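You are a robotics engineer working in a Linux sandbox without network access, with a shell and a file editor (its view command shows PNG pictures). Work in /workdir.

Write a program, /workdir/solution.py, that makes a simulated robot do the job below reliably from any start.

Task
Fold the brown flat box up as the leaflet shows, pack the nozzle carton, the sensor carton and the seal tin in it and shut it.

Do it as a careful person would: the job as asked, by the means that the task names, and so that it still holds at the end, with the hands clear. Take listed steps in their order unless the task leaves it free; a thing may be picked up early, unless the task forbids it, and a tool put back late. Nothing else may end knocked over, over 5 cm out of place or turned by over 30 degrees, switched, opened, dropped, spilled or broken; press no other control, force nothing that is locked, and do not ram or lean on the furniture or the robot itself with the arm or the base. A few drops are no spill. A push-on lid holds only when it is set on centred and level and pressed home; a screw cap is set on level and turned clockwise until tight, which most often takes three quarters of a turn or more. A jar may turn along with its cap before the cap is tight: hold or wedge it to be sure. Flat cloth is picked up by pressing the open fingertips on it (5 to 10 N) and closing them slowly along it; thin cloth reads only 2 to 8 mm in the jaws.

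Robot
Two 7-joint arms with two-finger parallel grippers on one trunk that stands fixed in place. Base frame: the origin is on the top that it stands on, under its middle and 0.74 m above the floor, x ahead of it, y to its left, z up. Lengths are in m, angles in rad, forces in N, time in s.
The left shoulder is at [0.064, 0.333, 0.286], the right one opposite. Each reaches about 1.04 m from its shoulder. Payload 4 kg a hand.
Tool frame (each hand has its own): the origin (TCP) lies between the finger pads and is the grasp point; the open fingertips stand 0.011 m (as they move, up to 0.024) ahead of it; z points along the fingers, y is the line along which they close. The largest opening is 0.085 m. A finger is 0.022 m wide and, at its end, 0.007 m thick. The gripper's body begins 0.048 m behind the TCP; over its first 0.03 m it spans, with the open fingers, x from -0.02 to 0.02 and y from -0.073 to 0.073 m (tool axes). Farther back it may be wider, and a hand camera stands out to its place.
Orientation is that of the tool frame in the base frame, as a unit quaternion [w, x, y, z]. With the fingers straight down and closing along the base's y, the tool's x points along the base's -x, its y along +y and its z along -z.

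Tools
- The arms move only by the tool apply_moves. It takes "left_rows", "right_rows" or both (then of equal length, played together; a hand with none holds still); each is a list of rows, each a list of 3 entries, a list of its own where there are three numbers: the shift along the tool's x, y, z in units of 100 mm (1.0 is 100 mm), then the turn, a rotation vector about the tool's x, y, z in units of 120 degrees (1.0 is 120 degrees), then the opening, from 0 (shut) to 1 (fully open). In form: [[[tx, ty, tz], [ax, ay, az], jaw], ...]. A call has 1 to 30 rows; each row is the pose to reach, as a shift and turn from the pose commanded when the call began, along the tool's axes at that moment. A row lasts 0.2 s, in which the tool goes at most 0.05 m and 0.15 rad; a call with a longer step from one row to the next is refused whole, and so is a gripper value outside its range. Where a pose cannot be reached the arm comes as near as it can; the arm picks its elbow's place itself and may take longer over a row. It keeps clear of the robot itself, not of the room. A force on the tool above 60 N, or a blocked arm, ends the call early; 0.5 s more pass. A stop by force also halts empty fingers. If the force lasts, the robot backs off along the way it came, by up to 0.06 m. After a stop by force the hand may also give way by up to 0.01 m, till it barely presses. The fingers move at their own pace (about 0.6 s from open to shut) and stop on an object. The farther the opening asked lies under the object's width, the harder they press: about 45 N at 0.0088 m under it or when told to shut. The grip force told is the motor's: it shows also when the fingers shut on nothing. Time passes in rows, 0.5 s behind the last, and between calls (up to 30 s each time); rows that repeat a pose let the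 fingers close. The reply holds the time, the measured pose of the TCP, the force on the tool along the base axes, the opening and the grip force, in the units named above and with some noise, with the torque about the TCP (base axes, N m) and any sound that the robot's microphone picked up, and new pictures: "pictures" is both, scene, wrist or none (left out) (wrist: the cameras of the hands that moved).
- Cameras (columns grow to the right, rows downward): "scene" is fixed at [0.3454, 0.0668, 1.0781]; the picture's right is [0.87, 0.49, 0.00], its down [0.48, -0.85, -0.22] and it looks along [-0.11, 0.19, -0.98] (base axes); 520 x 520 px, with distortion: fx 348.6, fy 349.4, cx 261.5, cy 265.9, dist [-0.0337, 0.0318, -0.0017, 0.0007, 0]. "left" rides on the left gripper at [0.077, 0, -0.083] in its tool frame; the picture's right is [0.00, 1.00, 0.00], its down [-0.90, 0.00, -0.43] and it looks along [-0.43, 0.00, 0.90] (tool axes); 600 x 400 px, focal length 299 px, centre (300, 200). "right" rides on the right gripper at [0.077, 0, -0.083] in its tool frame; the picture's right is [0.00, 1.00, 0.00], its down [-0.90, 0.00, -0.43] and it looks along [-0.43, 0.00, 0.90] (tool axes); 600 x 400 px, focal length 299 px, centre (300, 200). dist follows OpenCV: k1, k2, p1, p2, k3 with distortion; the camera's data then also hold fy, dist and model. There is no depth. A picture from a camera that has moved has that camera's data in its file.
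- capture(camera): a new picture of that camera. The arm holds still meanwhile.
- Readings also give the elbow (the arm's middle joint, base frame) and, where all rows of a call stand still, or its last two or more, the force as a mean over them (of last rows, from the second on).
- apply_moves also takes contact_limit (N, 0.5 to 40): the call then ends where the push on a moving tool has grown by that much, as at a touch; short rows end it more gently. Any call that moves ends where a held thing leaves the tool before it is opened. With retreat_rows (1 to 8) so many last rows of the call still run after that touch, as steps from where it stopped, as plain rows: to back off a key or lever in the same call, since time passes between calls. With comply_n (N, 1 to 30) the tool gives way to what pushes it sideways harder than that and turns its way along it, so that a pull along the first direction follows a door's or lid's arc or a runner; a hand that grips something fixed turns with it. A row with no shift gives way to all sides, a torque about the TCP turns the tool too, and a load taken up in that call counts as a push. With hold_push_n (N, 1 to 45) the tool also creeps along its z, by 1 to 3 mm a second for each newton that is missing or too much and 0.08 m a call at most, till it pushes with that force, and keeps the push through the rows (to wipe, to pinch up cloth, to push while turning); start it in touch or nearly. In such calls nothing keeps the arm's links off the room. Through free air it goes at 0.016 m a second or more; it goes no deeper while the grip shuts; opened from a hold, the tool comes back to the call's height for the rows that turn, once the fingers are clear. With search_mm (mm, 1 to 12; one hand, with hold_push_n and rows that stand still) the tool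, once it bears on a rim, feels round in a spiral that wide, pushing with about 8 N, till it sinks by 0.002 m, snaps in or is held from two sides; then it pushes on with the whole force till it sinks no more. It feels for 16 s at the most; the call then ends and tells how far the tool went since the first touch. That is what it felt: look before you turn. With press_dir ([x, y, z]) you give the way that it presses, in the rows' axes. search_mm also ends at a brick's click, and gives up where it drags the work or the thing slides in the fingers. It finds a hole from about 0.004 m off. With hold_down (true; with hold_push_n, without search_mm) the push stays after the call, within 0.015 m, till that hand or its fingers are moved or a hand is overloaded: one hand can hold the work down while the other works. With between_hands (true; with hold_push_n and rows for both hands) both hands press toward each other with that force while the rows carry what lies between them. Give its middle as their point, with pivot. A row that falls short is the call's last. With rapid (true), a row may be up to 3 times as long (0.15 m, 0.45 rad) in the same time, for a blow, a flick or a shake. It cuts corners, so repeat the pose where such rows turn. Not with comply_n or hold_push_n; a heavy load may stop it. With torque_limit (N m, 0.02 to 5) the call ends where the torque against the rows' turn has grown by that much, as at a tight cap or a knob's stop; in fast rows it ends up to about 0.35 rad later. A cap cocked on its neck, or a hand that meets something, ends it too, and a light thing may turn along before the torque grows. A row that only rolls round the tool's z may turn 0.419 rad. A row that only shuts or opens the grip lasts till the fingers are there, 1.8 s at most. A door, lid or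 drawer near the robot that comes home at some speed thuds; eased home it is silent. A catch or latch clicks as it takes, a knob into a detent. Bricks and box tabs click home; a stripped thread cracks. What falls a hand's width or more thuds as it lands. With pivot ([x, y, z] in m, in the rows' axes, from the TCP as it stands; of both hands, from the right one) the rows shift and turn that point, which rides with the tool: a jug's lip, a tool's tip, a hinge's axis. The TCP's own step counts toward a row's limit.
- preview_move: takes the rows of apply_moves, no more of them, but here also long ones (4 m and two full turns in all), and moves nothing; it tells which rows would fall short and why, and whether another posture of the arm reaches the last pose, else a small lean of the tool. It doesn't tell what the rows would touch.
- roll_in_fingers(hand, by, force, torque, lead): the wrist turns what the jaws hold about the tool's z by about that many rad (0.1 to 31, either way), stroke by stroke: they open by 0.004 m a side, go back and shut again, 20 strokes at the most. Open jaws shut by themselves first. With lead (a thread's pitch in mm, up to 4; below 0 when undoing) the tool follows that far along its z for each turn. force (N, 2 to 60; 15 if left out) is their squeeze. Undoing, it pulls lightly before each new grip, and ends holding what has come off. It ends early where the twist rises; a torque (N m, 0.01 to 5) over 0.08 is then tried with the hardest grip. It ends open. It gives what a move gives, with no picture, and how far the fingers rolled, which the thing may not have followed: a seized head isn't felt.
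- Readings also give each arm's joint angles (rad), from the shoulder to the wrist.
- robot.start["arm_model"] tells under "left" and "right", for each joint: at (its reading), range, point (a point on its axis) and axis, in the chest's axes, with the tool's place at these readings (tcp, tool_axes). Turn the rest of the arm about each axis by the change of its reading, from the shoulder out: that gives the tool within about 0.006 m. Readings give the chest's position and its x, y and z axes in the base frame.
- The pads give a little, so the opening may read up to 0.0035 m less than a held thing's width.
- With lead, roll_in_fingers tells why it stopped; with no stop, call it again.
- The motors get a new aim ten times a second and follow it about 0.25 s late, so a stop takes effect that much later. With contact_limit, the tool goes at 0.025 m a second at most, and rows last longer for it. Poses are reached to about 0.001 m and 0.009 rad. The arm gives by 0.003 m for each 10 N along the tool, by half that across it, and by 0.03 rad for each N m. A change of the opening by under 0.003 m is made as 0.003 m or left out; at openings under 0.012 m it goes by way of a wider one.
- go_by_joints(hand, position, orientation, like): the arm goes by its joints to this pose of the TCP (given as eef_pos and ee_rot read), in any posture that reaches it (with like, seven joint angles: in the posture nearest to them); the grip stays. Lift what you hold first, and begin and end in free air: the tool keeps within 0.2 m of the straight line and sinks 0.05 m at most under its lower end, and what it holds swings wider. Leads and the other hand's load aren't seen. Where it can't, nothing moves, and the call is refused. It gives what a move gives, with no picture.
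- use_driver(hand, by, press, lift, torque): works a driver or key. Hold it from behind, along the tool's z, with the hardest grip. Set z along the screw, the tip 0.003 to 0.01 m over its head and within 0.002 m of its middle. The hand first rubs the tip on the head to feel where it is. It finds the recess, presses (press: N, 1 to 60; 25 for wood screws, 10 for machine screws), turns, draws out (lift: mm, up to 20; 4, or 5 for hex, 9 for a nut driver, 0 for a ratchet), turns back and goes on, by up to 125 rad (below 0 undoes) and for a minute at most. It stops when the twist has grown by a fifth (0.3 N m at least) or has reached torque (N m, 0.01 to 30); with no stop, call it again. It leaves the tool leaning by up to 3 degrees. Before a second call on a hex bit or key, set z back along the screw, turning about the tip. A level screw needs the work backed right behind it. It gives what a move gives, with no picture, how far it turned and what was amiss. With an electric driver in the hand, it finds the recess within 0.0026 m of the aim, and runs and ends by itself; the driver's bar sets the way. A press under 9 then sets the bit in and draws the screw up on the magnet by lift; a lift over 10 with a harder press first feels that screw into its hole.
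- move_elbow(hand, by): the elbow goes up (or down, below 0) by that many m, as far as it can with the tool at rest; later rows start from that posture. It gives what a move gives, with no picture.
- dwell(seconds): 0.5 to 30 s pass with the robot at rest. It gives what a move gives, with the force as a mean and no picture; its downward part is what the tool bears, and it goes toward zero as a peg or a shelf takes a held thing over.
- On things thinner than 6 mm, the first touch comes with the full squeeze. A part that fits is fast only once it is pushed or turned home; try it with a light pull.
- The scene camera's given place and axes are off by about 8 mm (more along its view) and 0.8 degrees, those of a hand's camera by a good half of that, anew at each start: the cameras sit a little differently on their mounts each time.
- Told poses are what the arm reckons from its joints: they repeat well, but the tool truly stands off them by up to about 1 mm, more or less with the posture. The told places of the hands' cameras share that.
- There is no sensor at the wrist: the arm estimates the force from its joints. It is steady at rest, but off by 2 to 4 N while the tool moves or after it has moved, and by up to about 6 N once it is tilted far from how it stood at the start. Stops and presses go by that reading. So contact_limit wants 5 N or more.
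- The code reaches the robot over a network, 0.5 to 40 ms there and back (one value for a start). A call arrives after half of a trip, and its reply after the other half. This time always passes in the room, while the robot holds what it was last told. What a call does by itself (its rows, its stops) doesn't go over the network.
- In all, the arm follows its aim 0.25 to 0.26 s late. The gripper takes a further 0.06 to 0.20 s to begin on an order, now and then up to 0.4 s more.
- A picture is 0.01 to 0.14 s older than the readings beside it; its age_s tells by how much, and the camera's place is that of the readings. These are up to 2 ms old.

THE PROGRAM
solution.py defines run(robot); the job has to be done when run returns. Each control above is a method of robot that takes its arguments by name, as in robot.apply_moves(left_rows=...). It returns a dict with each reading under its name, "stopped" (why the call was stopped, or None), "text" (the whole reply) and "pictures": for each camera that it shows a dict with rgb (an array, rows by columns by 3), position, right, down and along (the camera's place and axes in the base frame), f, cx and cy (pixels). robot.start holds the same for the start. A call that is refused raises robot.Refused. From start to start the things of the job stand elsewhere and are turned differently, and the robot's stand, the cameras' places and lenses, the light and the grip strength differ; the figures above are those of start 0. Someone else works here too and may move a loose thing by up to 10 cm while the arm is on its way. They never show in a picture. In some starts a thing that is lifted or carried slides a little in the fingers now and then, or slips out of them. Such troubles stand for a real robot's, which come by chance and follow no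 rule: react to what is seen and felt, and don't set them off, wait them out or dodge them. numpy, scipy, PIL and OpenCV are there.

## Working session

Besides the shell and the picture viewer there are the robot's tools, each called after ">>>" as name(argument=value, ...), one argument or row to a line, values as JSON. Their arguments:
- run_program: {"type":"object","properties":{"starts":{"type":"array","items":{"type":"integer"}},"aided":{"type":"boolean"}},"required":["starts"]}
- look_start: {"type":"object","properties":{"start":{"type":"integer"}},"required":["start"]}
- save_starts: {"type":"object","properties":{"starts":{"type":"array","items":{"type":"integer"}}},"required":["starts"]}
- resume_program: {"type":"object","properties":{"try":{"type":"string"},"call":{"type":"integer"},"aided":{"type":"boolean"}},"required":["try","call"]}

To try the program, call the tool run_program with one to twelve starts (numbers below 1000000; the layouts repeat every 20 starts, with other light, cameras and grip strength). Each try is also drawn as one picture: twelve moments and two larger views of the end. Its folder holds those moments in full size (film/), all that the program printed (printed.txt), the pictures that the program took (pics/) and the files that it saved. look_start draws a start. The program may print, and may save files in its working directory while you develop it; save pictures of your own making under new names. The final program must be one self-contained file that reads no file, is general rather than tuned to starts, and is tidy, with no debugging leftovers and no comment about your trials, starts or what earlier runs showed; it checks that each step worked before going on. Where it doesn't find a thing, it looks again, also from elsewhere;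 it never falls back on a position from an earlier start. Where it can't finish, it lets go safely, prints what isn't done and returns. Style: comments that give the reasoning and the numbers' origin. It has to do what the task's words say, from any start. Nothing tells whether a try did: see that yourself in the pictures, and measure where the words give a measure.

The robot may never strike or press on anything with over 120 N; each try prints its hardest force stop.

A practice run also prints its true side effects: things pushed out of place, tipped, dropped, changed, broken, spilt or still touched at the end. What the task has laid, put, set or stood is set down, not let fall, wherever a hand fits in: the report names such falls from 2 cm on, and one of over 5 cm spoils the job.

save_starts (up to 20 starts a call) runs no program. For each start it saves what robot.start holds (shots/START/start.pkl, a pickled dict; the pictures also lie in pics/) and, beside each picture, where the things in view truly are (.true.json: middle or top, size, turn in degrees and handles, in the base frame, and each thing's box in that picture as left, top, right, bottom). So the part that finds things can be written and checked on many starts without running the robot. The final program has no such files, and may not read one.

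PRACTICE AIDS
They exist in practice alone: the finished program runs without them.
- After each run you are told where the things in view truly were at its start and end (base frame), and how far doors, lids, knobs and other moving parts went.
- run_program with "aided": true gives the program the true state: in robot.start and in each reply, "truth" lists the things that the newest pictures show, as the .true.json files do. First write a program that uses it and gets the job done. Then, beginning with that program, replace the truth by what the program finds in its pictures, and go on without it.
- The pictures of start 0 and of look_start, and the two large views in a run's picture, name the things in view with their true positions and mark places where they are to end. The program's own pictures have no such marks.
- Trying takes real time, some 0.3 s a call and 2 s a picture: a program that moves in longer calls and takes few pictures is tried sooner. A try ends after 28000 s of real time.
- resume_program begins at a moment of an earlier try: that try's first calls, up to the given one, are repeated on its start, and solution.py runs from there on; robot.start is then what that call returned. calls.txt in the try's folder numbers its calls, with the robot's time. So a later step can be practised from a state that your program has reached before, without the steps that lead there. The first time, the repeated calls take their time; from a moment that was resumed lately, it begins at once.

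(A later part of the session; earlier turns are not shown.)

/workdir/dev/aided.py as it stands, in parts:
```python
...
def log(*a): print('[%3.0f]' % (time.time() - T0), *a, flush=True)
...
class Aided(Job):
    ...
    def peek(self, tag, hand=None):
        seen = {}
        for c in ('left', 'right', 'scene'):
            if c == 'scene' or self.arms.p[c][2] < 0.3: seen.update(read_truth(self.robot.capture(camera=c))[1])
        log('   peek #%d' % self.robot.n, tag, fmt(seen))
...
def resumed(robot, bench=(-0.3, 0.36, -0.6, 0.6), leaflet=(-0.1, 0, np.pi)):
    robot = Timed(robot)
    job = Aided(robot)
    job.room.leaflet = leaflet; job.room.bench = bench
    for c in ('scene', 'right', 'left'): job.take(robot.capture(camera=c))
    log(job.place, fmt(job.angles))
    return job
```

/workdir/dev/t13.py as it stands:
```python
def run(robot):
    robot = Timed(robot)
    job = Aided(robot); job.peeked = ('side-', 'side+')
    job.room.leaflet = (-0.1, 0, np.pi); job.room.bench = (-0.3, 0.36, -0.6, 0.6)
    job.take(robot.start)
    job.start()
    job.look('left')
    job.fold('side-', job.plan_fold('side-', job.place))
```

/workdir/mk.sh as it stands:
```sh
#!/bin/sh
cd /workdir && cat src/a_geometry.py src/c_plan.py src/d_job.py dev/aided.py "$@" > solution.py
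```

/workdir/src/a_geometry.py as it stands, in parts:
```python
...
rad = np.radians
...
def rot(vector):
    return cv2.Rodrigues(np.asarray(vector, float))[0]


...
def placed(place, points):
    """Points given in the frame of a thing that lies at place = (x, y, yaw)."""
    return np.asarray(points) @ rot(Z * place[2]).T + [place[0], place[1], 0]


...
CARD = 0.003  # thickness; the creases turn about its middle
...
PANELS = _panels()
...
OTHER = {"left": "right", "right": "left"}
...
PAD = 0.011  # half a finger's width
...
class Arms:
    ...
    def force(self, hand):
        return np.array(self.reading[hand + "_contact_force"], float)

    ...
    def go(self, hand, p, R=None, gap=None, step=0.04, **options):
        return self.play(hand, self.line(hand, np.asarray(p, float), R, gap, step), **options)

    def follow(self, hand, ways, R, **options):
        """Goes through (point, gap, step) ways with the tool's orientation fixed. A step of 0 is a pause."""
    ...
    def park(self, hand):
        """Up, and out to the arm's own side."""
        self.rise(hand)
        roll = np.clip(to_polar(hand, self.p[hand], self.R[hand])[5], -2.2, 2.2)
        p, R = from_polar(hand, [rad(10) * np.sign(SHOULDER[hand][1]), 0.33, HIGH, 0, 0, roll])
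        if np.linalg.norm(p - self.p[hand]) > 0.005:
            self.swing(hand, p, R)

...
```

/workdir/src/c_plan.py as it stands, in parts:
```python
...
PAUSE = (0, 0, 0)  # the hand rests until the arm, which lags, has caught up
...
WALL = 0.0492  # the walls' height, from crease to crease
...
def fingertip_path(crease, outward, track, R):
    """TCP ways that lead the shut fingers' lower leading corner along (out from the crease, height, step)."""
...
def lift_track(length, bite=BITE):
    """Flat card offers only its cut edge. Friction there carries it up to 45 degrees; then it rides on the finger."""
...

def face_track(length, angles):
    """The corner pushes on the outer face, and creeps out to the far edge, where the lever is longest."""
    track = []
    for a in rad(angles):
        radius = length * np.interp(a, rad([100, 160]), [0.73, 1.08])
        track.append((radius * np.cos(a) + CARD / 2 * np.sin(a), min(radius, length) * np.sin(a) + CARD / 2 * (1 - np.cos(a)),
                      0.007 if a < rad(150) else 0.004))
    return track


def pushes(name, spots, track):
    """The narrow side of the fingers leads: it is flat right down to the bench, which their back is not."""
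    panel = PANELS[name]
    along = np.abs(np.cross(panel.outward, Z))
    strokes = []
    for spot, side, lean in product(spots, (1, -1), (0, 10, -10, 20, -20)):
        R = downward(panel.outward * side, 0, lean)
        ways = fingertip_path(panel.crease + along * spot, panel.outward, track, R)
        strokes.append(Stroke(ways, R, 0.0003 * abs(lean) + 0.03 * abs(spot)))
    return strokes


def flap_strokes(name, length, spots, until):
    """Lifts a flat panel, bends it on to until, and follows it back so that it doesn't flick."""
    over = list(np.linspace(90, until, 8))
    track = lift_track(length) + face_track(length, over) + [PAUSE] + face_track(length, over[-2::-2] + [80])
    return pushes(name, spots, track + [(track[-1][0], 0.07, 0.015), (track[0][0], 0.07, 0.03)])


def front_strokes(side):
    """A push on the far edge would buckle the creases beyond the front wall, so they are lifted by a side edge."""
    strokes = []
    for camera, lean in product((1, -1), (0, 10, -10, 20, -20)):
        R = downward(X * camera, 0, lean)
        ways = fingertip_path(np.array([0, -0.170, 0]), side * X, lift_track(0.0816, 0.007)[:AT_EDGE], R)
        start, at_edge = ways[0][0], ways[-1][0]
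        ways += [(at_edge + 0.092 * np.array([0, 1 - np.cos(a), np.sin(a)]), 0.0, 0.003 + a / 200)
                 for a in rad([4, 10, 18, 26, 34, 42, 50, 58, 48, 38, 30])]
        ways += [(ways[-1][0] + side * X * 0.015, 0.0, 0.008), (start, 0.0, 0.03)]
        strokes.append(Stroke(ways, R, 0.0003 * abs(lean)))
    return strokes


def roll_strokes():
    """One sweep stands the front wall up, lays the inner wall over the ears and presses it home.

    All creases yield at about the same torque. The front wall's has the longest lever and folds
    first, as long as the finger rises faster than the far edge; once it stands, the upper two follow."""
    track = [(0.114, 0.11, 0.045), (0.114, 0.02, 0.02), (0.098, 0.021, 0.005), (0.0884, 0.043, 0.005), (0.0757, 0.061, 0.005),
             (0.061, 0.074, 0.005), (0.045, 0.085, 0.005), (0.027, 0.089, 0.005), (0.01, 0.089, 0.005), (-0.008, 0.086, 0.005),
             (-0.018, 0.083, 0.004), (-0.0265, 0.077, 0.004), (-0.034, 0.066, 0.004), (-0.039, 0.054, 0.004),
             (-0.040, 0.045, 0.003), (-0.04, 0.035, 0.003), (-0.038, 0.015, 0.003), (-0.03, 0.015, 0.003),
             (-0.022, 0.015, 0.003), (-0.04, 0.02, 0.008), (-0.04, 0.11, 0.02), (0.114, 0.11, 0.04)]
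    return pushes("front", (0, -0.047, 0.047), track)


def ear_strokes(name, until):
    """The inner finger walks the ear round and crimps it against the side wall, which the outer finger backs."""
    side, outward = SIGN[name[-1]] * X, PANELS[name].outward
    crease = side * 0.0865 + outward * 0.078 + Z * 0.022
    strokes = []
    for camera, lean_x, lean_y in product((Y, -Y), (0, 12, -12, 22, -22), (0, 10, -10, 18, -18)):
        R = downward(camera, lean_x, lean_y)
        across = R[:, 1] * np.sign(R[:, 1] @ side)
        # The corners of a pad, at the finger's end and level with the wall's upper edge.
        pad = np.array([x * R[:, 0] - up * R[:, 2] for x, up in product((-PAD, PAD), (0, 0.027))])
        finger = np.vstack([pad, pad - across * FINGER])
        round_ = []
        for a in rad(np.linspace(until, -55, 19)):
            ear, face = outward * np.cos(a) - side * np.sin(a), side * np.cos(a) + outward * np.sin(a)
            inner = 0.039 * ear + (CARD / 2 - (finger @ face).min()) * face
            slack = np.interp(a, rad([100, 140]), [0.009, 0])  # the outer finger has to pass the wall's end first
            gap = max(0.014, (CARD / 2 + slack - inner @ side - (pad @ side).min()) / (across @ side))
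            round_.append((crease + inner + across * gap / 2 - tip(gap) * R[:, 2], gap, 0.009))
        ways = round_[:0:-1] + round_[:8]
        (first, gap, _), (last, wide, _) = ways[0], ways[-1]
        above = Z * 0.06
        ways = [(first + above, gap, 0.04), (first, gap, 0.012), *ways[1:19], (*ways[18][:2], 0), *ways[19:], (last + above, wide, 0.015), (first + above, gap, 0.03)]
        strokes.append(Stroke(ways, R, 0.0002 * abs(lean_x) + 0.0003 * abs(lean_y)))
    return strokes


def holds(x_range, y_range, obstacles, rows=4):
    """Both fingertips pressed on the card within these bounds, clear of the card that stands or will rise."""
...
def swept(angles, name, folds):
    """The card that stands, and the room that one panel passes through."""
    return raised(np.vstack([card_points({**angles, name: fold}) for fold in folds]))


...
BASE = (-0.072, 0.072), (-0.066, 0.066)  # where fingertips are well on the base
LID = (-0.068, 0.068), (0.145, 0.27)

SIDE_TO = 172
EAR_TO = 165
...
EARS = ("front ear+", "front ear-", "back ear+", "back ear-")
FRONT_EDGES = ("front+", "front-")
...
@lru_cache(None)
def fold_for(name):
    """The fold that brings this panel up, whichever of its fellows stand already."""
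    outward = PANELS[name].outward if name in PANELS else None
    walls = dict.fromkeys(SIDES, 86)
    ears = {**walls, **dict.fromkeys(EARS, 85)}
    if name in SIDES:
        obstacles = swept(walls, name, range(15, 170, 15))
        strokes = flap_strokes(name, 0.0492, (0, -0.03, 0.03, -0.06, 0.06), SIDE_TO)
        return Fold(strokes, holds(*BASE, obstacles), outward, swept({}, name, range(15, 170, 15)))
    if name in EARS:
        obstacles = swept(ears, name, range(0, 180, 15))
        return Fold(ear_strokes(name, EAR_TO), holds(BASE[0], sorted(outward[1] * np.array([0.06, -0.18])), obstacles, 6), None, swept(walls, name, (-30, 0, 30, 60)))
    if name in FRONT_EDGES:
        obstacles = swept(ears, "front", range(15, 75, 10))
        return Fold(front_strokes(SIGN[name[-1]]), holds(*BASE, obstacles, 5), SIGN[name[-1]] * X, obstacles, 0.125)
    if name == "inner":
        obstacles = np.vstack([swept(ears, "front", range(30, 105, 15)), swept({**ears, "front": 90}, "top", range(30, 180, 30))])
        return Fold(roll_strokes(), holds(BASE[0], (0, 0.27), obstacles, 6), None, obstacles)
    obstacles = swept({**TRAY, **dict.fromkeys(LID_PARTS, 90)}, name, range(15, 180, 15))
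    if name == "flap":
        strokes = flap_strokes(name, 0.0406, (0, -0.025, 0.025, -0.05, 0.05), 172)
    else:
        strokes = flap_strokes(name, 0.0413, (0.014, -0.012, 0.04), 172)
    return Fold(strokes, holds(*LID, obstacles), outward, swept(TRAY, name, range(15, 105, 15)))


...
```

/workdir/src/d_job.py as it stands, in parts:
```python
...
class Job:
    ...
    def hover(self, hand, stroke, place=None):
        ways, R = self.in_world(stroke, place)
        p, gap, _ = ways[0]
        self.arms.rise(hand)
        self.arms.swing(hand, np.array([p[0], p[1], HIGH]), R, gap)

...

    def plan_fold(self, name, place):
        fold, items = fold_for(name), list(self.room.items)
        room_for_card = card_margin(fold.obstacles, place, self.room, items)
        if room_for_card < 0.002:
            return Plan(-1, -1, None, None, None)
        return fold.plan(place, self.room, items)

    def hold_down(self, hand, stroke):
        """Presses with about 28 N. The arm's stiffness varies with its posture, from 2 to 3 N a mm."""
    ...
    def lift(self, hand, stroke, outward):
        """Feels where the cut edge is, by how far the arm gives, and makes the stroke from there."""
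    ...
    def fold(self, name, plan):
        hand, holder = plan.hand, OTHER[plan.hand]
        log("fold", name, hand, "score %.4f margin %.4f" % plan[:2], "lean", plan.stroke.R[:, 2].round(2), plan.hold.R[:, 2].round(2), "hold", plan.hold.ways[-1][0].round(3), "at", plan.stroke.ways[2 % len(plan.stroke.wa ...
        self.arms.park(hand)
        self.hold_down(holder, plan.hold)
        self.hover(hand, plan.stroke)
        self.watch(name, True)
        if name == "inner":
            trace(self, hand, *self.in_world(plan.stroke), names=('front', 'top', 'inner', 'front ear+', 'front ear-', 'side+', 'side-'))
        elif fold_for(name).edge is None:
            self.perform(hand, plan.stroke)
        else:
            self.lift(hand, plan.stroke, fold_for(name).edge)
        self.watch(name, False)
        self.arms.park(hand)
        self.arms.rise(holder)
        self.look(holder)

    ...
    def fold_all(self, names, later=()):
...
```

>>> run_program(
  starts=[2],
  aided=true,
)

```text
start 2: the program crashed; ended at 32 s after 12 calls; force stops 0; side effects: kit box is still touched; picture: runs/032_start2/film.png
truly, at the start (base frame, m): brown flat box middle [0.218, -0.082, 0.002], turned -4.0 degrees; nozzle carton middle [0.22, -0.401, 0.01], turned 21.0 degrees; brown flat box inside top [0.218, -0.08, 0.003], turned -4.0 degrees; seal tin middle [0.001, -0.168, 0.01], turned 114.0 degrees; brown flat box right front ear middle [0.321, -0.198, 0.002], turned to -0.0 degrees (shut 90.0, open 0.0); brown flat box right back ear middle [0.337, 0.015, 0.002], turned to 0.0 degrees (shut 90.0, open 0.0); brown flat box right lid wing middle [0.335, 0.12, 0.002], turned to 0.0 degrees (shut 90.0, open 0.0); brown flat box right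 side middle [0.329, -0.091, 0.002], turned to 0.0 degrees (shut 90.0, open 0.0); brown flat box inner wall middle [0.206, -0.243, 0.002], turned to 0.0 degrees (shut 90.0, open 0.0); brown flat box wall top middle [0.208, -0.216, 0.002], turned to -0.0 degrees (shut 90.0, open 0.0); brown flat box front wall middle [0.21, -0.188, 0.002], turned to -0.0 degrees (shut 90.0, open 0.0); brown flat box back wall middle [0.227, 0.024, 0.002], turned to -0.0 degrees (shut 90.0, open 0.0); brown flat box lid middle [0.234, 0.125, 0.002], turned to 0.0 degrees (shut 90.0, open 0.0)
truly, at the end (base frame, m): brown flat box middle [0.218, -0.082, 0.001], turned -4.0 degrees; nozzle carton middle [0.22, -0.401, 0.01], turned 21.0 degrees; brown flat box inside top [0.219, -0.08, 0.003], turned -4.0 degrees; sensor carton middle [0.19, 0.428, 0.01], turned -68.0 degrees; seal tin middle [0.001, -0.168, 0.01], turned 114.0 degrees; brown flat box back wall middle [0.227, 0.024, 0.001], turned to 0.1 degrees (shut 90.0, open 0.0); brown flat box right back ear middle [0.337, 0.015, 0.002], turned to 0.1 degrees (shut 90.0, open 0.0); brown flat box right side middle [0.329, -0.091, 0.002], turned to 0.1 degrees (shut 90.0, open 0.0); brown flat box left back ear middle [0.116, 0.032, 0.002], turned to 0.1 degrees (shut 90.0, open 0.0); brown flat box lid middle [0.235, 0.125, 0.002], turned to -0.1 degrees (shut 90.0, open 0.0); brown flat box left side middle [0.108, -0.073, 0.002], turned to 0.1 degrees (shut 90.0, open 0.0); brown flat box right lid wing middle [0.335, 0.12, 0.002], turned to 0.0 degrees (shut 90.0, open 0.0); brown flat box left lid wing middle [0.134, 0.135, 0.002], turned to -0.0 degrees (shut 90.0, open 0.0); brown flat box front wall middle [0.21, -0.188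, 0.002], turned to -0.0 degrees (shut 90.0, open 0.0); brown flat box right front ear middle [0.321, -0.198, 0.002], turned to -0.0 degrees (shut 90.0, open 0.0); brown flat box wall top middle [0.208, -0.216, 0.002], turned to -0.0 degrees (shut 90.0, open 0.0)
truly, parts that move: brown flat box right front ear turns from 90 (shut) to 0 (open) degrees: -0 at the start, -0 to -0 on the way, -0 at the end; brown flat box right back ear turns from 90 (shut) to 0 (open) degrees: 0 at the start, 0 to 0.1 on the way, 0.1 at the end; brown flat box right lid wing turns from 90 (shut) to 0 (open) degrees: 0 at the start, 0 to 0 on the way, 0 at the end; brown flat box right side turns from 90 (shut) to 0 (open) degrees: 0 at the start, 0 to 0.1 on the way, 0.1 at the end; brown flat box inner wall turns from 90 (shut) to 0 (open) degrees: 0 at the start, 0 to 0 on the way, 0 at the end; brown flat box wall top turns from 90 (shut) to 0 (open) degrees: -0 at the start, -0 to -0 on the way, -0 at the end; brown flat box front wall turns from 90 (shut) to 0 (open) degrees: -0 at the start, -0 to -0 on the way, -0 at the end; brown flat box back wall turns from 90 (shut) to 0 (open) degrees: -0 at the start, -0 to 0.1 on the way, 0.1 at the end
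[ 18]    look #8 t=16 [ 0.2183 -0.082  -0.0785]  
[ 20] fold side- right score -0.0335 margin 0.0087 lean [ 0.  0. -1.] [-0.   -0.41 -0.91] hold [0.013 0.074 0.014] at [-0.155  0.     0.023]
[ 29]    hold force [-1.3  2.5 25.1] 0.2 give 0.0098
[ 43]    !! #12 right hand out of reach, approached as far as the arm can: row 27 (row 27: the arm would meet the other arm; short by 0.016 m and 0.07 rad)
Traceback (most recent call last):
  File "solution.py", line 978, in run
    job.fold('side-', job.plan_fold('side-', job.place))
    ~~~~~~~~^^^^^^^^^^^^^^^^^^^^^^^^^^^^^^^^^^^^^^^^^^^^
  File "solution.py", line 795, in fold
    self.hover(hand, plan.stroke)
    ~~~~~~~~~~^^^^^^^^^^^^^^^^^^^
  File "solution.py", line 747, in hover
    self.arms.swing(hand, np.array([p[0], p[1], HIGH]), R, gap)
    ~~~~~~~~~~~~~~~^^^^^^^^^^^^^^^^^^^^^^^^^^^^^^^^^^^^^^^^^^^^
  File "solution.py", line 327, in swing
    self.play(hand, [(*pose, gap) for pose in poses(timing, count)[1:]], **options)
    ~~~~~~~~~^^^^^^^^^^^^^^^^^^^^^^^^^^^^^^^^^^^^^^^^^^^^^^^^^^^^^^^^^^^^^^^^^^^^^^
  File "solution.py", line 255, in play
    raise Snag(stopped or f"the {hand} hand did not reach its pose")
<run_path>.Snag: the right hand did not reach its pose
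```

```bash
cd /workdir && sed -i "s/job.fold('side-', job.plan_fold('side-', job.place))/job.fold('side+', job.plan_fold('side+', job.place))/" dev/t13.py && ./mk.sh dev/t13.py && grep -E "fold |pause|peek|look|slide" runs/028_start2/printed.txt | cut -c1-220
```

```text
[ 12]    look #8 t=15 [ 0.2183 -0.082  -0.0785]  
[ 13] fold side- left score 0.0024 margin 0.0114 lean [ 0.  0. -1.] [-0.29  0.29 -0.91] hold [ 0.022 -0.02   0.014] at [-0.155 -0.06   0.023]
[ 63]    pause #17 [-0.0681 -0.0593  0.0446] give [-0.0036  0.001   0.0066] [-8.   6.2 13.9] 0.0 
[ 66]    peek #20  back_ear-=-25 front_ear-=-25 side-=146
[ 68]    pause #21 [-0.0658 -0.0592  0.0408] give [-0.0049  0.002   0.0093] [-8.7  8.7 20.5] 0.0 
[ 70]    peek #24  back_ear-=-54 front_ear-=-54 side-=154
[ 72]    pause #25 [-0.064  -0.0592  0.0373] give [-0.0044  0.0027  0.0086] [-9.9  9.8 21.8] 0.0 
[ 75]    peek #28  back_ear-=-76 front_ear-=-73 side-=160
[ 98]    look #35 t=69 [ 0.2207 -0.0822 -0.0691] back_ear-=-36 front_ear-=-36 side-=86 
[167] slide [ 0.221 -0.082 -0.069] -> [ 0.255 -0.075  0.   ] left 0.02
[208]    look #44 t=120 [ 0.2537 -0.0754 -0.0067] back_ear-=-36 front_ear-=-36 side-=86 
[208] fold side+ left score 0.0171 margin 0.0200 lean [ 0.  0. -1.] [ 0.21 -0.   -0.98] hold [-0.028  0.011  0.013] at [0.155 0.    0.023]
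[248]    pause #52 [0.0686 0.0013 0.0461] give [0.0046 0.0013 0.0081] [ 4.2  3.2 13.1] 0.0 
[250]    pause #53 [0.0657 0.0011 0.0412] give [0.0062 0.0023 0.0112] [ 5.9  4.7 19.4] 0.0 
[252]    pause #54 [0.064  0.001  0.0377] give [0.0062 0.0033 0.0109] [ 5.6  6.5 22. ] 0.0 
[274]    look #61 t=170 [ 0.2532 -0.0756 -0.0056] back_ear+=-37 back_ear-=-36 front_ear+=-37 front_ear-=-35 side+=86 side-=86 
[274] fold front ear+ right score 0.0200 margin 0.0200 lean [ 0.  0. -1.] [ 0.  0. -1.] hold [-0.072  0.146  0.011] at [ 0.13  -0.097  0.046]
[302]    pause #67 [ 0.0803 -0.042   0.0468] give [ 0.0002 -0.0005  0.0005] [ 0.1 -1.6 -1.1] 0.0161 
[320]    look #74 t=208 [ 0.2532 -0.0756 -0.0056] back_ear+=-37 back_ear-=-36 front_ear+=85 front_ear-=-35 side+=85 side-=86 
[320] fold back ear- left score 0.0200 margin 0.0200 lean [ 0.  0. -1.] [ 0.  0. -1.] hold [ 0.072 -0.146  0.011] at [-0.13   0.097  0.046]
[349]    pause #80 [-0.0801  0.0413  0.0469] give [ 0.     -0.0001  0.0006] [-0.8 -1.2 -0.9] 0.0163 
[368]    look #87 t=248 [ 0.2533 -0.0754 -0.0074] back_ear+=-37 back_ear-=86 front_ear+=85 front_ear-=-35 side+=85 side-=84 
[368] fold back ear+ left score 0.0176 margin 0.0200 lean [ 0.  0. -1.] [-0.15  0.15 -0.98] hold [ 0.051 -0.159  0.013] at [0.13  0.097 0.046]
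[392]    pause #92 [0.0796 0.0421 0.0462] give [-0.0005  0.0007 -0.0001] [ 0.3 -1.4 -0.4] 0.0163 
[412]    look #99 t=285 [ 0.2519 -0.0762 -0.0001] back_ear+=88 back_ear-=86 front_ear+=85 front_ear-=-35 side+=84 side-=84 
[413] fold front ear- right score 0.0140 margin 0.0184 lean [ 0.   -0.37 -0.93] [ 0.  0. -1.] hold [0.072 0.146 0.011] at [-0.13  -0.088  0.045]
[448]    pause #106 [-0.0787 -0.0327  0.0449] give [0.0003 0.0004 0.0004] [ 0.5 -1.5  0.1] 0.0184 
[472]    look #113 t=322 [ 0.2533 -0.0764  0.0066] back_ear+=88 back_ear-=86 front_ear+=85 front_ear-=85 side+=84 side-=83 
[472] fold front right score 0.0154 margin 0.0200 lean [-0.17  0.   -0.98] [ 0.  0. -1.] hold [0.048 0.157 0.011] at [ 0.051 -0.208  0.023]
[571]    look #153 t=371 [ 0.2534 -0.0765  0.0059] back_ear+=88 back_ear-=86 front=9 front_ear+=85 front_ear-=84 side+=84 side-=83 
```

>>> run_program(
  starts=[2],
  aided=true,
)

```text
start 2: the program crashed; ended at 16 s after 8 calls; force stops 0; side effects: none; picture: runs/033_start2/film.png
truly, at the start (base frame, m): brown flat box middle [0.218, -0.082, 0.002], turned -4.0 degrees; nozzle carton middle [0.22, -0.401, 0.01], turned 21.0 degrees; brown flat box inside top [0.218, -0.08, 0.003], turned -4.0 degrees; seal tin middle [0.001, -0.168, 0.01], turned 114.0 degrees; brown flat box right front ear middle [0.321, -0.198, 0.002], turned to -0.0 degrees (shut 90.0, open 0.0); brown flat box right back ear middle [0.337, 0.015, 0.002], turned to 0.0 degrees (shut 90.0, open 0.0); brown flat box right lid wing middle [0.335, 0.12, 0.002], turned to 0.0 degrees (shut 90.0, open 0.0); brown flat box right side middle [0.329, -0.091, 0.002], turned to 0.0 degrees (shut 90.0, open 0.0); brown flat box inner wall middle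 [0.206, -0.243, 0.002], turned to 0.0 degrees (shut 90.0, open 0.0); brown flat box wall top middle [0.208, -0.216, 0.002], turned to -0.0 degrees (shut 90.0, open 0.0); brown flat box front wall middle [0.21, -0.188, 0.002], turned to -0.0 degrees (shut 90.0, open 0.0); brown flat box back wall middle [0.227, 0.024, 0.002], turned to -0.0 degrees (shut 90.0, open 0.0); brown flat box lid middle [0.234, 0.125, 0.002], turned to 0.0 degrees (shut 90.0, open 0.0)
truly, at the end (base frame, m): brown flat box middle [0.218, -0.082, 0.002], turned -4.0 degrees; nozzle carton middle [0.22, -0.401, 0.01], turned 21.0 degrees; brown flat box inside top [0.218, -0.08, 0.003], turned -4.0 degrees; sensor carton middle [0.19, 0.428, 0.01], turned -68.0 degrees; seal tin middle [0.001, -0.168, 0.01], turned 114.0 degrees; brown flat box back wall middle [0.227, 0.024, 0.002], turned to -0.0 degrees (shut 90.0, open 0.0); brown flat box right back ear middle [0.337, 0.015, 0.002], turned to 0.0 degrees (shut 90.0, open 0.0); brown flat box right side middle [0.329, -0.091, 0.002], turned to 0.0 degrees (shut 90.0, open 0.0); brown flat box left back ear middle [0.116, 0.032, 0.002], turned to 0.0 degrees (shut 90.0, open 0.0); brown flat box lid middle [0.234, 0.125, 0.002], turned to 0.0 degrees (shut 90.0, open 0.0); brown flat box left side middle [0.108, -0.073, 0.002], turned to 0.0 degrees (shut 90.0, open 0.0); brown flat box right lid wing middle [0.335, 0.12, 0.002], turned to 0.0 degrees (shut 90.0, open 0.0); brown flat box front wall middle [0.21, -0.188, 0.002], turned to -0.0 degrees (shut 90.0, open 0.0); brown flat box right front ear middle [0.321, -0.198, 0.002], turned to -0.0 degrees (shut 90.0, open 0.0); brown flat box left lid wing middle [0.134, 0.136, 0.002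], turned to 0.0 degrees (shut 90.0, open 0.0); brown flat box wall top middle [0.208, -0.216, 0.002], turned to -0.0 degrees (shut 90.0, open 0.0)
truly, parts that move: brown flat box right front ear turns from 90 (shut) to 0 (open) degrees: -0 at the start, -0 to -0 on the way, -0 at the end; brown flat box right back ear turns from 90 (shut) to 0 (open) degrees: 0 at the start, 0 to 0 on the way, 0 at the end; brown flat box right lid wing turns from 90 (shut) to 0 (open) degrees: 0 at the start, 0 to 0 on the way, 0 at the end; brown flat box right side turns from 90 (shut) to 0 (open) degrees: 0 at the start, 0 to 0 on the way, 0 at the end; brown flat box inner wall turns from 90 (shut) to 0 (open) degrees: 0 at the start, 0 to 0 on the way, 0 at the end; brown flat box wall top turns from 90 (shut) to 0 (open) degrees: -0 at the start, -0 to -0 on the way, -0 at the end; brown flat box front wall turns from 90 (shut) to 0 (open) degrees: -0 at the start, -0 to -0 on the way, -0 at the end; brown flat box back wall turns from 90 (shut) to 0 (open) degrees: -0 at the start, -0 to -0 on the way, -0 at the end
[ 16]    look #8 t=16 [ 0.2183 -0.082  -0.0785]  
Traceback (most recent call last):
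  File "solution.py", line 978, in run
    job.fold('side+', job.plan_fold('side+', job.place))
    ~~~~~~~~^^^^^^^^^^^^^^^^^^^^^^^^^^^^^^^^^^^^^^^^^^^^
  File "solution.py", line 791, in fold
    hand, holder = plan.hand, OTHER[plan.hand]
                              ~~~~~^^^^^^^^^^^
KeyError: None
```

```bash
cd /workdir && python - <<'E'
s=open('src/c_plan.py').read()
a=s.index('def flap_strokes'); b=s.index('def front_strokes')
s=s[:a]+'''def flap_strokes(name, length, spots, until, flat):
    """Brings a panel up, bends it on to until, and follows it back so that it doesn't flick."""
    over = list(np.linspace(90, until, 8))
    if flat:
        track = lift_track(length)
    else:
        track = [(length + 0.008, 0.07, 0.045), (length + 0.008, 0.006, 0.016)] + face_track(length, [20, 45, 70])
    track += face_track(length, over) + [PAUSE] + face_track(length, over[-2::-2] + [80])
    return pushes(name, spots, track + [(track[-1][0], 0.07, 0.015), (track[0][0], 0.07, 0.03)])


'''+s[b:]
s=s.replace("def fold_for(name):","def fold_for(name, flat=True):")
s=s.replace("(0, -0.03, 0.03, -0.06, 0.06), SIDE_TO)","(0, -0.03, 0.03, -0.06, 0.06), SIDE_TO, flat)")
s=s.replace("holds(*BASE, obstacles), outward, swept({}, name","holds(*BASE, obstacles), outward if flat else None, swept({}, name")
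s=s.replace("0.05, 0.05), 172)","0.05, 0.05), 172, flat)").replace("0.04), 172)","0.04), 172, flat)")
s=s.replace("holds(*LID, obstacles), outward,","holds(*LID, obstacles), outward if flat else None,")
open('src/c_plan.py','w').write(s)
s=open('src/d_job.py').read()
s=s.replace("fold, items = fold_for(name), list","fold, items = self.fold_for(name), list")
s=s.replace("elif fold_for(name).edge is None","elif self.fold_for(name).edge is None").replace("plan.stroke, fold_for(name).edge","plan.stroke, self.fold_for(name).edge")
s=s.replace("    def plan_fold(self","    def fold_for(self, name):\n        return fold_for(name, self.angles.get(name, 0) < 15)\n\n    def plan_fold(self")
open('src/d_job.py','w').write(s)
E
cat > dev/t14.py <<'E'
def run(robot):
    job = resumed(robot); arms = job.arms; job.peeked = ('side-', 'side+')
    job.fold('side+', job.plan_fold('side+', job.place))
    job.fold_all(['side-'], EARS)
E
./mk.sh dev/t14.py
```

```text
(no output)
```

>>> resume_program(
  try="runs/028_start2",
  call=44,
  aided=true,
)

```text
start 2: the program ran to its end; ended at 210 s after 44 calls; force stops 0; side effects: none; picture: runs/034_start2/film.png
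truly, at the start (base frame, m): brown flat box middle [0.218, -0.082, 0.002], turned -4.0 degrees; nozzle carton middle [0.22, -0.401, 0.01], turned 21.0 degrees; brown flat box inside top [0.218, -0.08, 0.003], turned -4.0 degrees; seal tin middle [0.001, -0.168, 0.01], turned 114.0 degrees; brown flat box right front ear middle [0.321, -0.198, 0.002], turned to -0.0 degrees (shut 90.0, open 0.0); brown flat box right back ear middle [0.337, 0.015, 0.002], turned to 0.0 degrees (shut 90.0, open 0.0); brown flat box right lid wing middle [0.335, 0.12, 0.002], turned to 0.0 degrees (shut 90.0, open 0.0); brown flat box right side middle [0.329, -0.091, 0.002], turned to 0.0 degrees (shut 90.0, open 0.0); brown flat box inner wall middle [0.206, -0.243, 0.002], turned to 0.0 degrees (shut 90.0, open 0.0); brown flat box wall top middle [0.208, -0.216, 0.002], turned to -0.0 degrees (shut 90.0, open 0.0); brown flat box front wall middle [0.21, -0.188, 0.002], turned to -0.0 degrees (shut 90.0, open 0.0); brown flat box back wall middle [0.227, 0.024, 0.002], turned to -0.0 degrees (shut 90.0, open 0.0); brown flat box lid middle [0.234, 0.125, 0.002], turned to 0.0 degrees (shut 90.0, open 0.0)
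truly, at the end (base frame, m): brown flat box middle [0.253, -0.076, 0.002], turned 0.0 degrees; nozzle carton middle [0.22, -0.401, 0.01], turned 21.0 degrees; brown flat box inside top [0.253, -0.074, 0.003], turned 0.0 degrees; sensor carton middle [0.19, 0.428, 0.01], turned -68.0 degrees; seal tin middle [0.001, -0.168, 0.01], turned 114.0 degrees; brown flat box right side middle [0.339, -0.076, 0.026], turned to 90.3 degrees (shut 90.0, open 0.0); brown flat box right back ear middle [0.358, 0.023, 0.026], turned to -41.3 degrees (shut 90.0, open 0.0); brown flat box left side middle [0.168, -0.075, 0.026], turned to 93.4 degrees (shut 90.0, open 0.0); brown flat box back wall middle [0.253, 0.031, 0.002], turned to 0.2 degrees (shut 90.0, open 0.0); brown flat box left back ear middle [0.15, 0.024, 0.027], turned to -42.1 degrees (shut 90.0, open 0.0); brown flat box right front ear middle [0.358, -0.176, 0.026], turned to -41.3 degrees (shut 90.0, open 0.0); brown flat box lid middle [0.254, 0.132, 0.002], turned to -0.3 degrees (shut 90.0, open 0.0); brown flat box left front ear middle [0.148, -0.175, 0.027], turned to -41.9 degrees (shut 90.0, open 0.0); brown flat box right lid wing middle [0.355, 0.134, 0.002], turned to 0.0 degrees (shut 90.0, open 0.0); brown flat box front wall middle [0.252, -0.182, 0.002], turned to 0.1 degrees (shut 90.0, open 0.0); brown flat box wall top middle [0.252, -0.21, 0.002], turned to -0.0 degrees (shut 90.0, open 0.0)
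truly, parts that move: brown flat box right front ear turns from 90 (shut) to 0 (open) degrees: -0 at the start, -78.9 to -0 on the way, -41.3 at the end; brown flat box right back ear turns from 90 (shut) to 0 (open) degrees: 0 at the start, -78.9 to 0.1 on the way, -41.3 at the end; brown flat box right lid wing turns from 90 (shut) to 0 (open) degrees: 0 at the start, 0 to 0 on the way, 0 at the end; brown flat box right side turns from 90 (shut) to 0 (open) degrees: 0 at the start, 0 to 162.2 on the way, 90.3 at the end; brown flat box inner wall turns from 90 (shut) to 0 (open) degrees: 0 at the start, 0 to 0 on the way, -0 at the end; brown flat box wall top turns from 90 (shut) to 0 (open) degrees: -0 at the start, -0 to -0 on the way, -0 at the end; brown flat box front wall turns from 90 (shut) to 0 (open) degrees: -0 at the start, -0 to 0.1 on the way, 0.1 at the end; brown flat box back wall turns from 90 (shut) to 0 (open) degrees: -0 at the start, -0 to 0.3 on the way, 0.2 at the end
[166] [ 0.2537 -0.0754 -0.0067] back_ear-=-36 front_ear-=-36 side-=86
[168] fold side+ right score 0.0147 margin 0.0200 lean [ 0.  0. -1.] [ 0.41 -0.   -0.91] hold [-0.032 -0.011  0.014] at [0.155 0.    0.023]
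[179]    hold force [-1.1  2.3 20.8] -1.2 give 0.0097
[195]    give 0.0081 [12.7 -1.3 -2. ]
[212]    pause #10 [ 0.0544 -0.0021  0.0409] give [ 0.0086 -0.0022  0.0071] [13.2 -3.9 16.1] 0.0 
[215]    peek #13  back_ear+=-78 back_ear-=-36 front_ear+=-78 front_ear-=-36 side+=161 side-=86
[217]    pause #14 [ 0.0526 -0.0011  0.0403] give [ 0.0153 -0.0033  0.0135] [23.5 -9.7 30.8] 0.0 
[220]    peek #17  back_ear+=-79 back_ear-=-36 front_ear+=-79 front_ear-=-36 side+=162 side-=86
[243]    !! #21 stopped in row 4 (left hand): the held thing left the tool; the commanded pose is now the measured one
[252]    look #24 t=168 [ 0.2525 -0.0756 -0.0036] back_ear+=-41 back_ear-=-36 front_ear+=-41 front_ear-=-35 side+=90 side-=86 
[254] fold side- left score 0.0174 margin 0.0192 lean [ 0.  0. -1.] [ 0.  0. -1.] hold [ 0.013 -0.066  0.011] at [-0.132  0.06   0.036]
[267]    hold force [-1.4 -2.4 30.5] -1.5 give 0.0099
[295]    pause #30 [-0.0466  0.06    0.0416] give [-0.0015 -0.      0.0078] [-7.6  2.6 18.8] 0.0 
[298]    peek #33  back_ear+=-41 back_ear-=-79 front_ear+=-41 front_ear-=-79 side+=90 side-=161
[301]    pause #34 [-0.0464  0.0599  0.0407] give [-0.0029 -0.0001  0.0146] [-10.7   6.4  36.6] 0.0 
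[304]    peek #37  back_ear+=-41 back_ear-=-79 front_ear+=-41 front_ear-=-79 side+=90 side-=162
[330]    !! #41 stopped in row 4 (right hand): the held thing left the tool; the commanded pose is now the measured one
[339]    look #44 t=210 [ 0.2529 -0.0756 -0.0055] back_ear+=-41 back_ear-=-42 front_ear+=-41 front_ear-=-42 side+=90 side-=93
```

```bash
cd /workdir && cat > dev/t14.py <<'E'
SIDE_TO = 130
def run(robot):
    job = resumed(robot); arms = job.arms; job.peeked = ()
    plan = job.plan_fold('side+', job.place)
    hand, holder = plan.hand, OTHER[plan.hand]
    arms.park(hand); job.hold_down(holder, plan.hold); job.hover(hand, plan.stroke)
    job.lift(hand, plan.stroke, X)
    job.peek('after plain')
    track = face_track(0.0492, [45, 70, 90, 110, 130])
    R = plan.stroke.R
    ways = fingertip_path(PANELS['side+'].crease, X, track, R)
    ways = [(placed(job.place, p), g, s) for p, g, s in ways]; R = rot(Z * job.place[2]) @ R
    arms.go(hand, ways[0][0] + Z * 0.05 + X * 0.02, R); arms.go(hand, ways[0][0] + X * 0.02, R)
    for wait in (0, 3, 10, 30):
        arms.follow(hand, ways, R)
        log('force', arms.force(hand))
        job.peek('in')
        if wait:
            r = job.robot.dwell(seconds=wait); log('force', r[hand + '_contact_force'])
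        arms.follow(hand, ways[::-1], R)
        job.peek('after %s' % wait)
    job.robot.dwell(seconds=30)
    job.peek('later')
E
./mk.sh dev/t14.py
```

```text
(no output)
```

>>> resume_program(
  try="runs/028_start2",
  call=44,
  aided=true,
)

```text
start 2: the program ran to its end; ended at 256 s after 57 calls; force stops 0; side effects: kit box is still touched; picture: runs/035_start2/film.png
truly, at the start (base frame, m): brown flat box middle [0.218, -0.082, 0.002], turned -4.0 degrees; nozzle carton middle [0.22, -0.401, 0.01], turned 21.0 degrees; brown flat box inside top [0.218, -0.08, 0.003], turned -4.0 degrees; seal tin middle [0.001, -0.168, 0.01], turned 114.0 degrees; brown flat box right front ear middle [0.321, -0.198, 0.002], turned to -0.0 degrees (shut 90.0, open 0.0); brown flat box right back ear middle [0.337, 0.015, 0.002], turned to 0.0 degrees (shut 90.0, open 0.0); brown flat box right lid wing middle [0.335, 0.12, 0.002], turned to 0.0 degrees (shut 90.0, open 0.0); brown flat box right side middle [0.329, -0.091, 0.002], turned to 0.0 degrees (shut 90.0, open 0.0); brown flat box inner wall middle [0.206, -0.243, 0.002], turned to 0.0 degrees (shut 90.0, open 0.0); brown flat box wall top middle [0.208, -0.216, 0.002], turned to -0.0 degrees (shut 90.0, open 0.0); brown flat box front wall middle [0.21, -0.188, 0.002], turned to -0.0 degrees (shut 90.0, open 0.0); brown flat box back wall middle [0.227, 0.024, 0.002], turned to -0.0 degrees (shut 90.0, open 0.0); brown flat box lid middle [0.234, 0.125, 0.002], turned to 0.0 degrees (shut 90.0, open 0.0)
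truly, at the end (base frame, m): brown flat box middle [0.253, -0.075, 0.001], turned 0.0 degrees; nozzle carton middle [0.22, -0.401, 0.01], turned 21.0 degrees; brown flat box inside top [0.253, -0.073, 0.003], turned 0.0 degrees; seal tin middle [0.001, -0.168, 0.01], turned 114.0 degrees; brown flat box right side middle [0.346, -0.076, 0.025], turned to 75.0 degrees (shut 90.0, open 0.0); brown flat box left side middle [0.165, -0.074, 0.026], turned to 86.1 degrees (shut 90.0, open 0.0); brown flat box back wall middle [0.254, 0.031, 0.002], turned to 0.2 degrees (shut 90.0, open 0.0); brown flat box right back ear middle [0.347, 0.03, 0.025], turned to 0.1 degrees (shut 90.0, open 0.0); brown flat box right front ear middle [0.345, -0.183, 0.025], turned to 0.0 degrees (shut 90.0, open 0.0); brown flat box left back ear middle [0.149, 0.026, 0.025], turned to -36.2 degrees (shut 90.0, open 0.0); brown flat box front wall middle [0.253, -0.181, 0.002], turned to 0.1 degrees (shut 90.0, open 0.0); brown flat box left front ear middle [0.148, -0.176, 0.025], turned to -35.4 degrees (shut 90.0, open 0.0); brown flat box wall top middle [0.252, -0.209, 0.002], turned to -0.0 degrees (shut 90.0, open 0.0); brown flat box inner wall middle [0.252, -0.237, 0.002], turned to -0.0 degrees (shut 90.0, open 0.0); brown flat box lid middle [0.255, 0.132, 0.002], turned to -0.2 degrees (shut 90.0, open 0.0); brown flat box left lid wing middle [0.154, 0.136, 0.002], turned to 0.0 degrees (shut 90.0, open 0.0)
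truly, parts that move: brown flat box right front ear turns from 90 (shut) to 0 (open) degrees: -0 at the start, -0 to -0 on the way, 0 at the end; brown flat box right back ear turns from 90 (shut) to 0 (open) degrees: 0 at the start, 0 to 0.1 on the way, 0.1 at the end; brown flat box right lid wing turns from 90 (shut) to 0 (open) degrees: 0 at the start, 0 to 0 on the way, 0 at the end; brown flat box right side turns from 90 (shut) to 0 (open) degrees: 0 at the start, 0 to 127.8 on the way, 75 at the end; brown flat box inner wall turns from 90 (shut) to 0 (open) degrees: 0 at the start, 0 to 0 on the way, -0 at the end; brown flat box wall top turns from 90 (shut) to 0 (open) degrees: -0 at the start, -0 to -0 on the way, -0 at the end; brown flat box front wall turns from 90 (shut) to 0 (open) degrees: -0 at the start, -0 to 0.1 on the way, 0.1 at the end; brown flat box back wall turns from 90 (shut) to 0 (open) degrees: -0 at the start, -0 to 0.2 on the way, 0.2 at the end
[  4] [ 0.2537 -0.0754 -0.0067] back_ear-=-36 front_ear-=-36 side-=86
[ 24]    hold force [-0.7 -1.9 38.5] 0.6 give 0.0092
[ 41]    give 0.0080 [ 9.9 -0.7 -0.8]
[ 59]    pause #11 [0.0742 0.0024 0.061 ] give [0.0036 0.0024 0.0004] [ 3.5 -1.9 -0.1] 0.0 
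[ 61]    pause #12 [0.0708 0.0004 0.061 ] give [0.0038 0.0028 0.0009] [ 3.3 -0.4 -2.1] 0.0 
[ 73]    peek #16 after plain back_ear-=-36 front_ear-=-36 side+=68 side-=86
[ 84] force [ 4.6 -1.3 -0.1]
[ 87]    peek #22 in back_ear-=-36 front_ear-=-35 side+=126 side-=86
[ 97]    peek #26 after 0 back_ear-=-36 front_ear-=-35 side+=70 side-=86
[103] force [ 3.3 -1.   1.1]
[107]    peek #30 in back_ear-=-36 front_ear-=-35 side+=127 side-=86
[113] force [2.9, -0.9, 1.1]
[123]    peek #35 after 3 back_ear-=-36 front_ear-=-35 side+=74 side-=86
[129] force [ 3.5  0.5 -0.8]
[132]    peek #39 in back_ear-=-36 front_ear-=-35 side+=127 side-=86
[150] force [3.3, 1.0, -0.5]
[161]    peek #44 after 10 back_ear-=-36 front_ear-=-35 side+=75 side-=86
[166] force [ 2.7  0.5 -1.9]
[171]    peek #48 in back_ear-=-36 front_ear-=-35 side+=127 side-=86
[226] force [2.3, 0.9, -1.4]
[237]    peek #53 after 30 back_ear-=-36 front_ear-=-35 side+=75 side-=86
[292]    peek #57 later back_ear-=-36 front_ear-=-35 side+=75 side-=86
```

```bash
cd /workdir && tail -3 runs/034_start2/calls.txt | cut -c1-200 && python - <<'E'
s=open('src/c_plan.py').read()
a=s.index('def face_track'); b=s.index('def pushes')
s=s[:a]+'''def face_track(radius, angles):
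    """Where the outer face of a panel lies, that far from its crease, at these folds."""
    return [(radius * np.cos(a) + CARD / 2 * np.sin(a), radius * np.sin(a) + CARD / 2 * (1 - np.cos(a)), 0.007)
            for a in rad(angles)]


'''+s[b:]
s=s.replace("face_track(length, ","face_track(0.73 * length, ").replace("SIDE_TO = 172","SIDE_TO = 162").replace("range(15, 170, 15)","range(15, 165, 15)").replace(" 172, flat"," 164, flat")
a=s.index('    track = [(0.114, 0.11'); b=s.index('def ear_strokes')
s=s[:a]+'''    track = [(0.114, 0.11, 0.045), (0.114, 0.02, 0.02), (0.098, 0.021, 0.006), (0.0884, 0.043, 0.006), (0.0757, 0.061, 0.006),
             (0.061, 0.074, 0.006), (0.045, 0.085, 0.006), (0.027, 0.089, 0.006), (0.01, 0.091, 0.006)]
    for bend in (10, 30, 50, 70, 90, 105, 120, 135, 150, 165, 180):
        # The wall top takes two thirds of the bend. Past the level the finger's trailing corner pushes.
        top, a = rad(min(0.65 * bend, 90)), rad(bend)
        radius = np.interp(bend, [10, 90, 91, 180], [0.036, 0.056, 0.034, 0.034])
        inward = 0.0066 * np.sin(top) + radius * np.sin(a) - CARD / 2 * np.cos(a) + (2 * PAD if bend > 90 else 0)
        height = WALL + CARD / 2 + 0.0066 * np.cos(top) + min(radius, WALL) * np.cos(a) + CARD / 2 * np.sin(a)
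        track.append((-inward, height, 0.005))
    out, height, _ = track[-1]
    track += [(out + 0.004, height, 0.002), (out - 0.012, height, 0.008), (out - 0.012, 0.11, 0.025), (0.114, 0.11, 0.04)]
    return pushes("front", (0, -0.047, 0.047), track)


'''+s[b:]
open('src/c_plan.py','w').write(s)
E
cat > dev/t14.py <<'E'
def run(robot):
    job = resumed(robot); arms = job.arms
    job.fold_all(EARS, ('inner',))
    plans = {n: job.plan_fold(n, job.place) for n in FRONT_EDGES}
    n = max(plans, key=lambda n: plans[n].score)
    job.fold(n, plans[n])
    if job.angles['front'] < 10: return
    job.fold('inner', job.plan_fold('inner', job.place))
E
./mk.sh dev/t14.py
```

```text
86 207.3 s apply_moves
87 210.2 s apply_moves
88 210.2 s capture
```

>>> resume_program(
  try="runs/034_start2",
  call=88,
  aided=true,
)

```text
start 2: the program ran to its end; ended at 455 s after 124 calls; force stops 0; side effects: none; picture: runs/036_start2/film.png
truly, at the start (base frame, m): brown flat box middle [0.218, -0.082, 0.002], turned -4.0 degrees; nozzle carton middle [0.22, -0.401, 0.01], turned 21.0 degrees; brown flat box inside top [0.218, -0.08, 0.003], turned -4.0 degrees; seal tin middle [0.001, -0.168, 0.01], turned 114.0 degrees; brown flat box right front ear middle [0.321, -0.198, 0.002], turned to -0.0 degrees (shut 90.0, open 0.0); brown flat box right back ear middle [0.337, 0.015, 0.002], turned to 0.0 degrees (shut 90.0, open 0.0); brown flat box right lid wing middle [0.335, 0.12, 0.002], turned to 0.0 degrees (shut 90.0, open 0.0); brown flat box right side middle [0.329, -0.091, 0.002], turned to 0.0 degrees (shut 90.0, open 0.0); brown flat box inner wall middle [0.206, -0.243, 0.002], turned to 0.0 degrees (shut 90.0, open 0.0);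 brown flat box wall top middle [0.208, -0.216, 0.002], turned to -0.0 degrees (shut 90.0, open 0.0); brown flat box front wall middle [0.21, -0.188, 0.002], turned to -0.0 degrees (shut 90.0, open 0.0); brown flat box back wall middle [0.227, 0.024, 0.002], turned to -0.0 degrees (shut 90.0, open 0.0); brown flat box lid middle [0.234, 0.125, 0.002], turned to 0.0 degrees (shut 90.0, open 0.0)
truly, at the end (base frame, m): brown flat box middle [0.252, -0.082, 0.002], turned -1.0 degrees; nozzle carton middle [0.22, -0.401, 0.01], turned 21.0 degrees; brown flat box inside top [0.252, -0.081, 0.003], turned -1.0 degrees; sensor carton middle [0.19, 0.428, 0.01], turned -68.0 degrees; seal tin middle [0.001, -0.168, 0.01], turned 114.0 degrees; brown flat box right back ear middle [0.313, -0.003, 0.026], turned to 84.9 degrees (shut 90.0, open 0.0); brown flat box inner wall middle [0.25, -0.174, 0.062], turned to 32.0 degrees (shut 90.0, open 0.0); brown flat box right side middle [0.339, -0.084, 0.026], turned to 90.4 degrees (shut 90.0, open 0.0); brown flat box left back ear middle [0.195, -0.001, 0.026], turned to 86.3 degrees (shut 90.0, open 0.0); brown flat box back wall middle [0.255, 0.024, 0.002], turned to -0.0 degrees (shut 90.0, open 0.0); brown flat box left side middle [0.166, -0.08, 0.026], turned to 90.5 degrees (shut 90.0, open 0.0); brown flat box right front ear middle [0.308, -0.163, 0.026], turned to 87.6 degrees (shut 90.0, open 0.0); brown flat box wall top middle [0.25, -0.193, 0.043], turned to 55.7 degrees (shut 90.0, open 0.0); brown flat box left front ear middle [0.194, -0.16, 0.026], turned to 87.7 degrees (shut 90.0, open 0.0); brown flat box front wall middle [0.25, -0.179, 0.021], turned to 51.4 degrees (shut 90.0, open 0.0); brown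 flat box lid middle [0.257, 0.125, 0.002], turned to 0.0 degrees (shut 90.0, open 0.0)
truly, parts that move: brown flat box right front ear turns from 90 (shut) to 0 (open) degrees: -0 at the start, -78.9 to 165.5 on the way, 87.6 at the end; brown flat box right back ear turns from 90 (shut) to 0 (open) degrees: 0 at the start, -78.9 to 165.8 on the way, 84.9 at the end; brown flat box right lid wing turns from 90 (shut) to 0 (open) degrees: 0 at the start, 0 to 0.3 on the way, 0.3 at the end; brown flat box right side turns from 90 (shut) to 0 (open) degrees: 0 at the start, 0 to 162.2 on the way, 90.4 at the end; brown flat box inner wall turns from 90 (shut) to 0 (open) degrees: 0 at the start, -0.1 to 62.3 on the way, 32 at the end; brown flat box wall top turns from 90 (shut) to 0 (open) degrees: -0 at the start, -0.3 to 98.1 on the way, 55.7 at the end; brown flat box front wall turns from 90 (shut) to 0 (open) degrees: -0 at the start, -0.1 to 90.7 on the way, 51.4 at the end; brown flat box back wall turns from 90 (shut) to 0 (open) degrees: -0 at the start, -0.7 to 5.1 on the way, -0 at the end
.2] 0.0 front=87 top=6 inner=6 front ear+=89 front ear-=? side+=86 side-=? 
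[559]    TILT 4
[559]   #92 [ 0.0503 -0.0728  0.1186] give [-0.9 -1.7  0.6] [-0.9 -6.2  0.9] 0.0 front=90 top=14 inner=11 front ear+=90 front ear-=90 side+=86 side-=? 
[563]    TILT 5
[563]   #94 [ 0.0503 -0.0563  0.1126] give [-0.9 -1.7  0.8] [ 0.3 -5.9  2.4] 0.0 front=91 top=38 inner=12 front ear+=92 front ear-=92 side+=86 side-=? 
[567]   #96 [ 0.0501 -0.0419  0.0987] give [-1.1 -1.5  0.3] [-0.2 -3.4  3. ] 0.0 front=91 top=55 inner=12 front ear+=93 front ear-=93 side+=86 side-=? 
[572]   #98 [ 0.0508 -0.0317  0.0815] give [-0.4 -0.9  1. ] [ 0.1 -2.6  2.8] 0.0 front=91 top=73 inner=12 front ear+=95 front ear-=95 side+=87 side-=? 
[575]   #100 [ 0.0509 -0.0313  0.0721] give [-0.3 -0.2  1.5] [-0.8  0.   4.2] 0.0 front=91 top=84 inner=12 front ear+=95 front ear-=95 side+=89 side-=? 
[579]   #102 [ 0.0508 -0.0336  0.0626] give [-0.4  0.2  1.4] [-0.7  1.4  5.5] 0.0 front=90 top=98 inner=14 front ear+=93 front ear-=93 side+=90 side-=? 
[582]   #104 [ 0.051  -0.0379  0.0546] give [-0.2  0.9  1.8] [-1.4  3.3  5. ] 0.0 front=90 top=98 inner=30 front ear+=92 front ear-=92 side+=90 side-=? 
[586]   #106 [ 0.0509 -0.0444  0.048 ] give [-0.3  1.2  1.1] [0.1 3.7 4.6] 0.0 front=90 top=98 inner=47 front ear+=92 front ear-=91 side+=90 side-=? 
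[589]   #108 [ 0.0509 -0.0508  0.0446] give [-0.2  2.8  1.5] [-0.3  7.5  2.7] 0.0 front=90 top=98 inner=60 front ear+=90 front ear-=90 side+=90 side-=? 
[593]   #110 [ 0.0512 -0.056   0.0451] give [0.1 6.4 3.5] [-1.1 12.8  6.7] 0.0 front=89 top=97 inner=62 front ear+=90 front ear-=90 side+=90 side-=? 
[597]   #112 [ 0.0515 -0.059   0.0455] give [0.5 7.4 3.9] [-2.2 16.1  8.1] 0.0 front=89 top=97 inner=62 front ear+=90 front ear-=90 side+=90 side-=? 
[602]   #114 [ 0.0505 -0.0511  0.0421] give [-0.7 -0.7  0.5] [0.  0.5 2.6] 0.0 front=88 top=96 inner=55 front ear+=90 front ear-=90 side+=90 side-=? 
[606]   #116 [ 0.0506 -0.0515  0.1351] give [-0.6 -1.1  0.2] [-0.5 -0.7 -2. ] 0.0 front=52 top=56 inner=32 front ear+=88 front ear-=? side+=90 side-=? 
[613]   #118 [ 0.0505 -0.2064  0.1349] give [-0.7  0.1  0. ] [-1.5  0.7 -0.7] 0.0 front=52 top=56 inner=32 front ear+=88 front ear-=? side+=? side-=? 
[623]    !! #121 stopped in row 3 (left hand): the held thing left the tool; the commanded pose is now the measured one
[628]    look #124 t=455 [ 0.2524 -0.0822 -0.0208] back_ear+=85 back_ear-=86 front=51 front_ear+=88 front_ear-=88 inner=32 side+=90 side-=90 top=56
```

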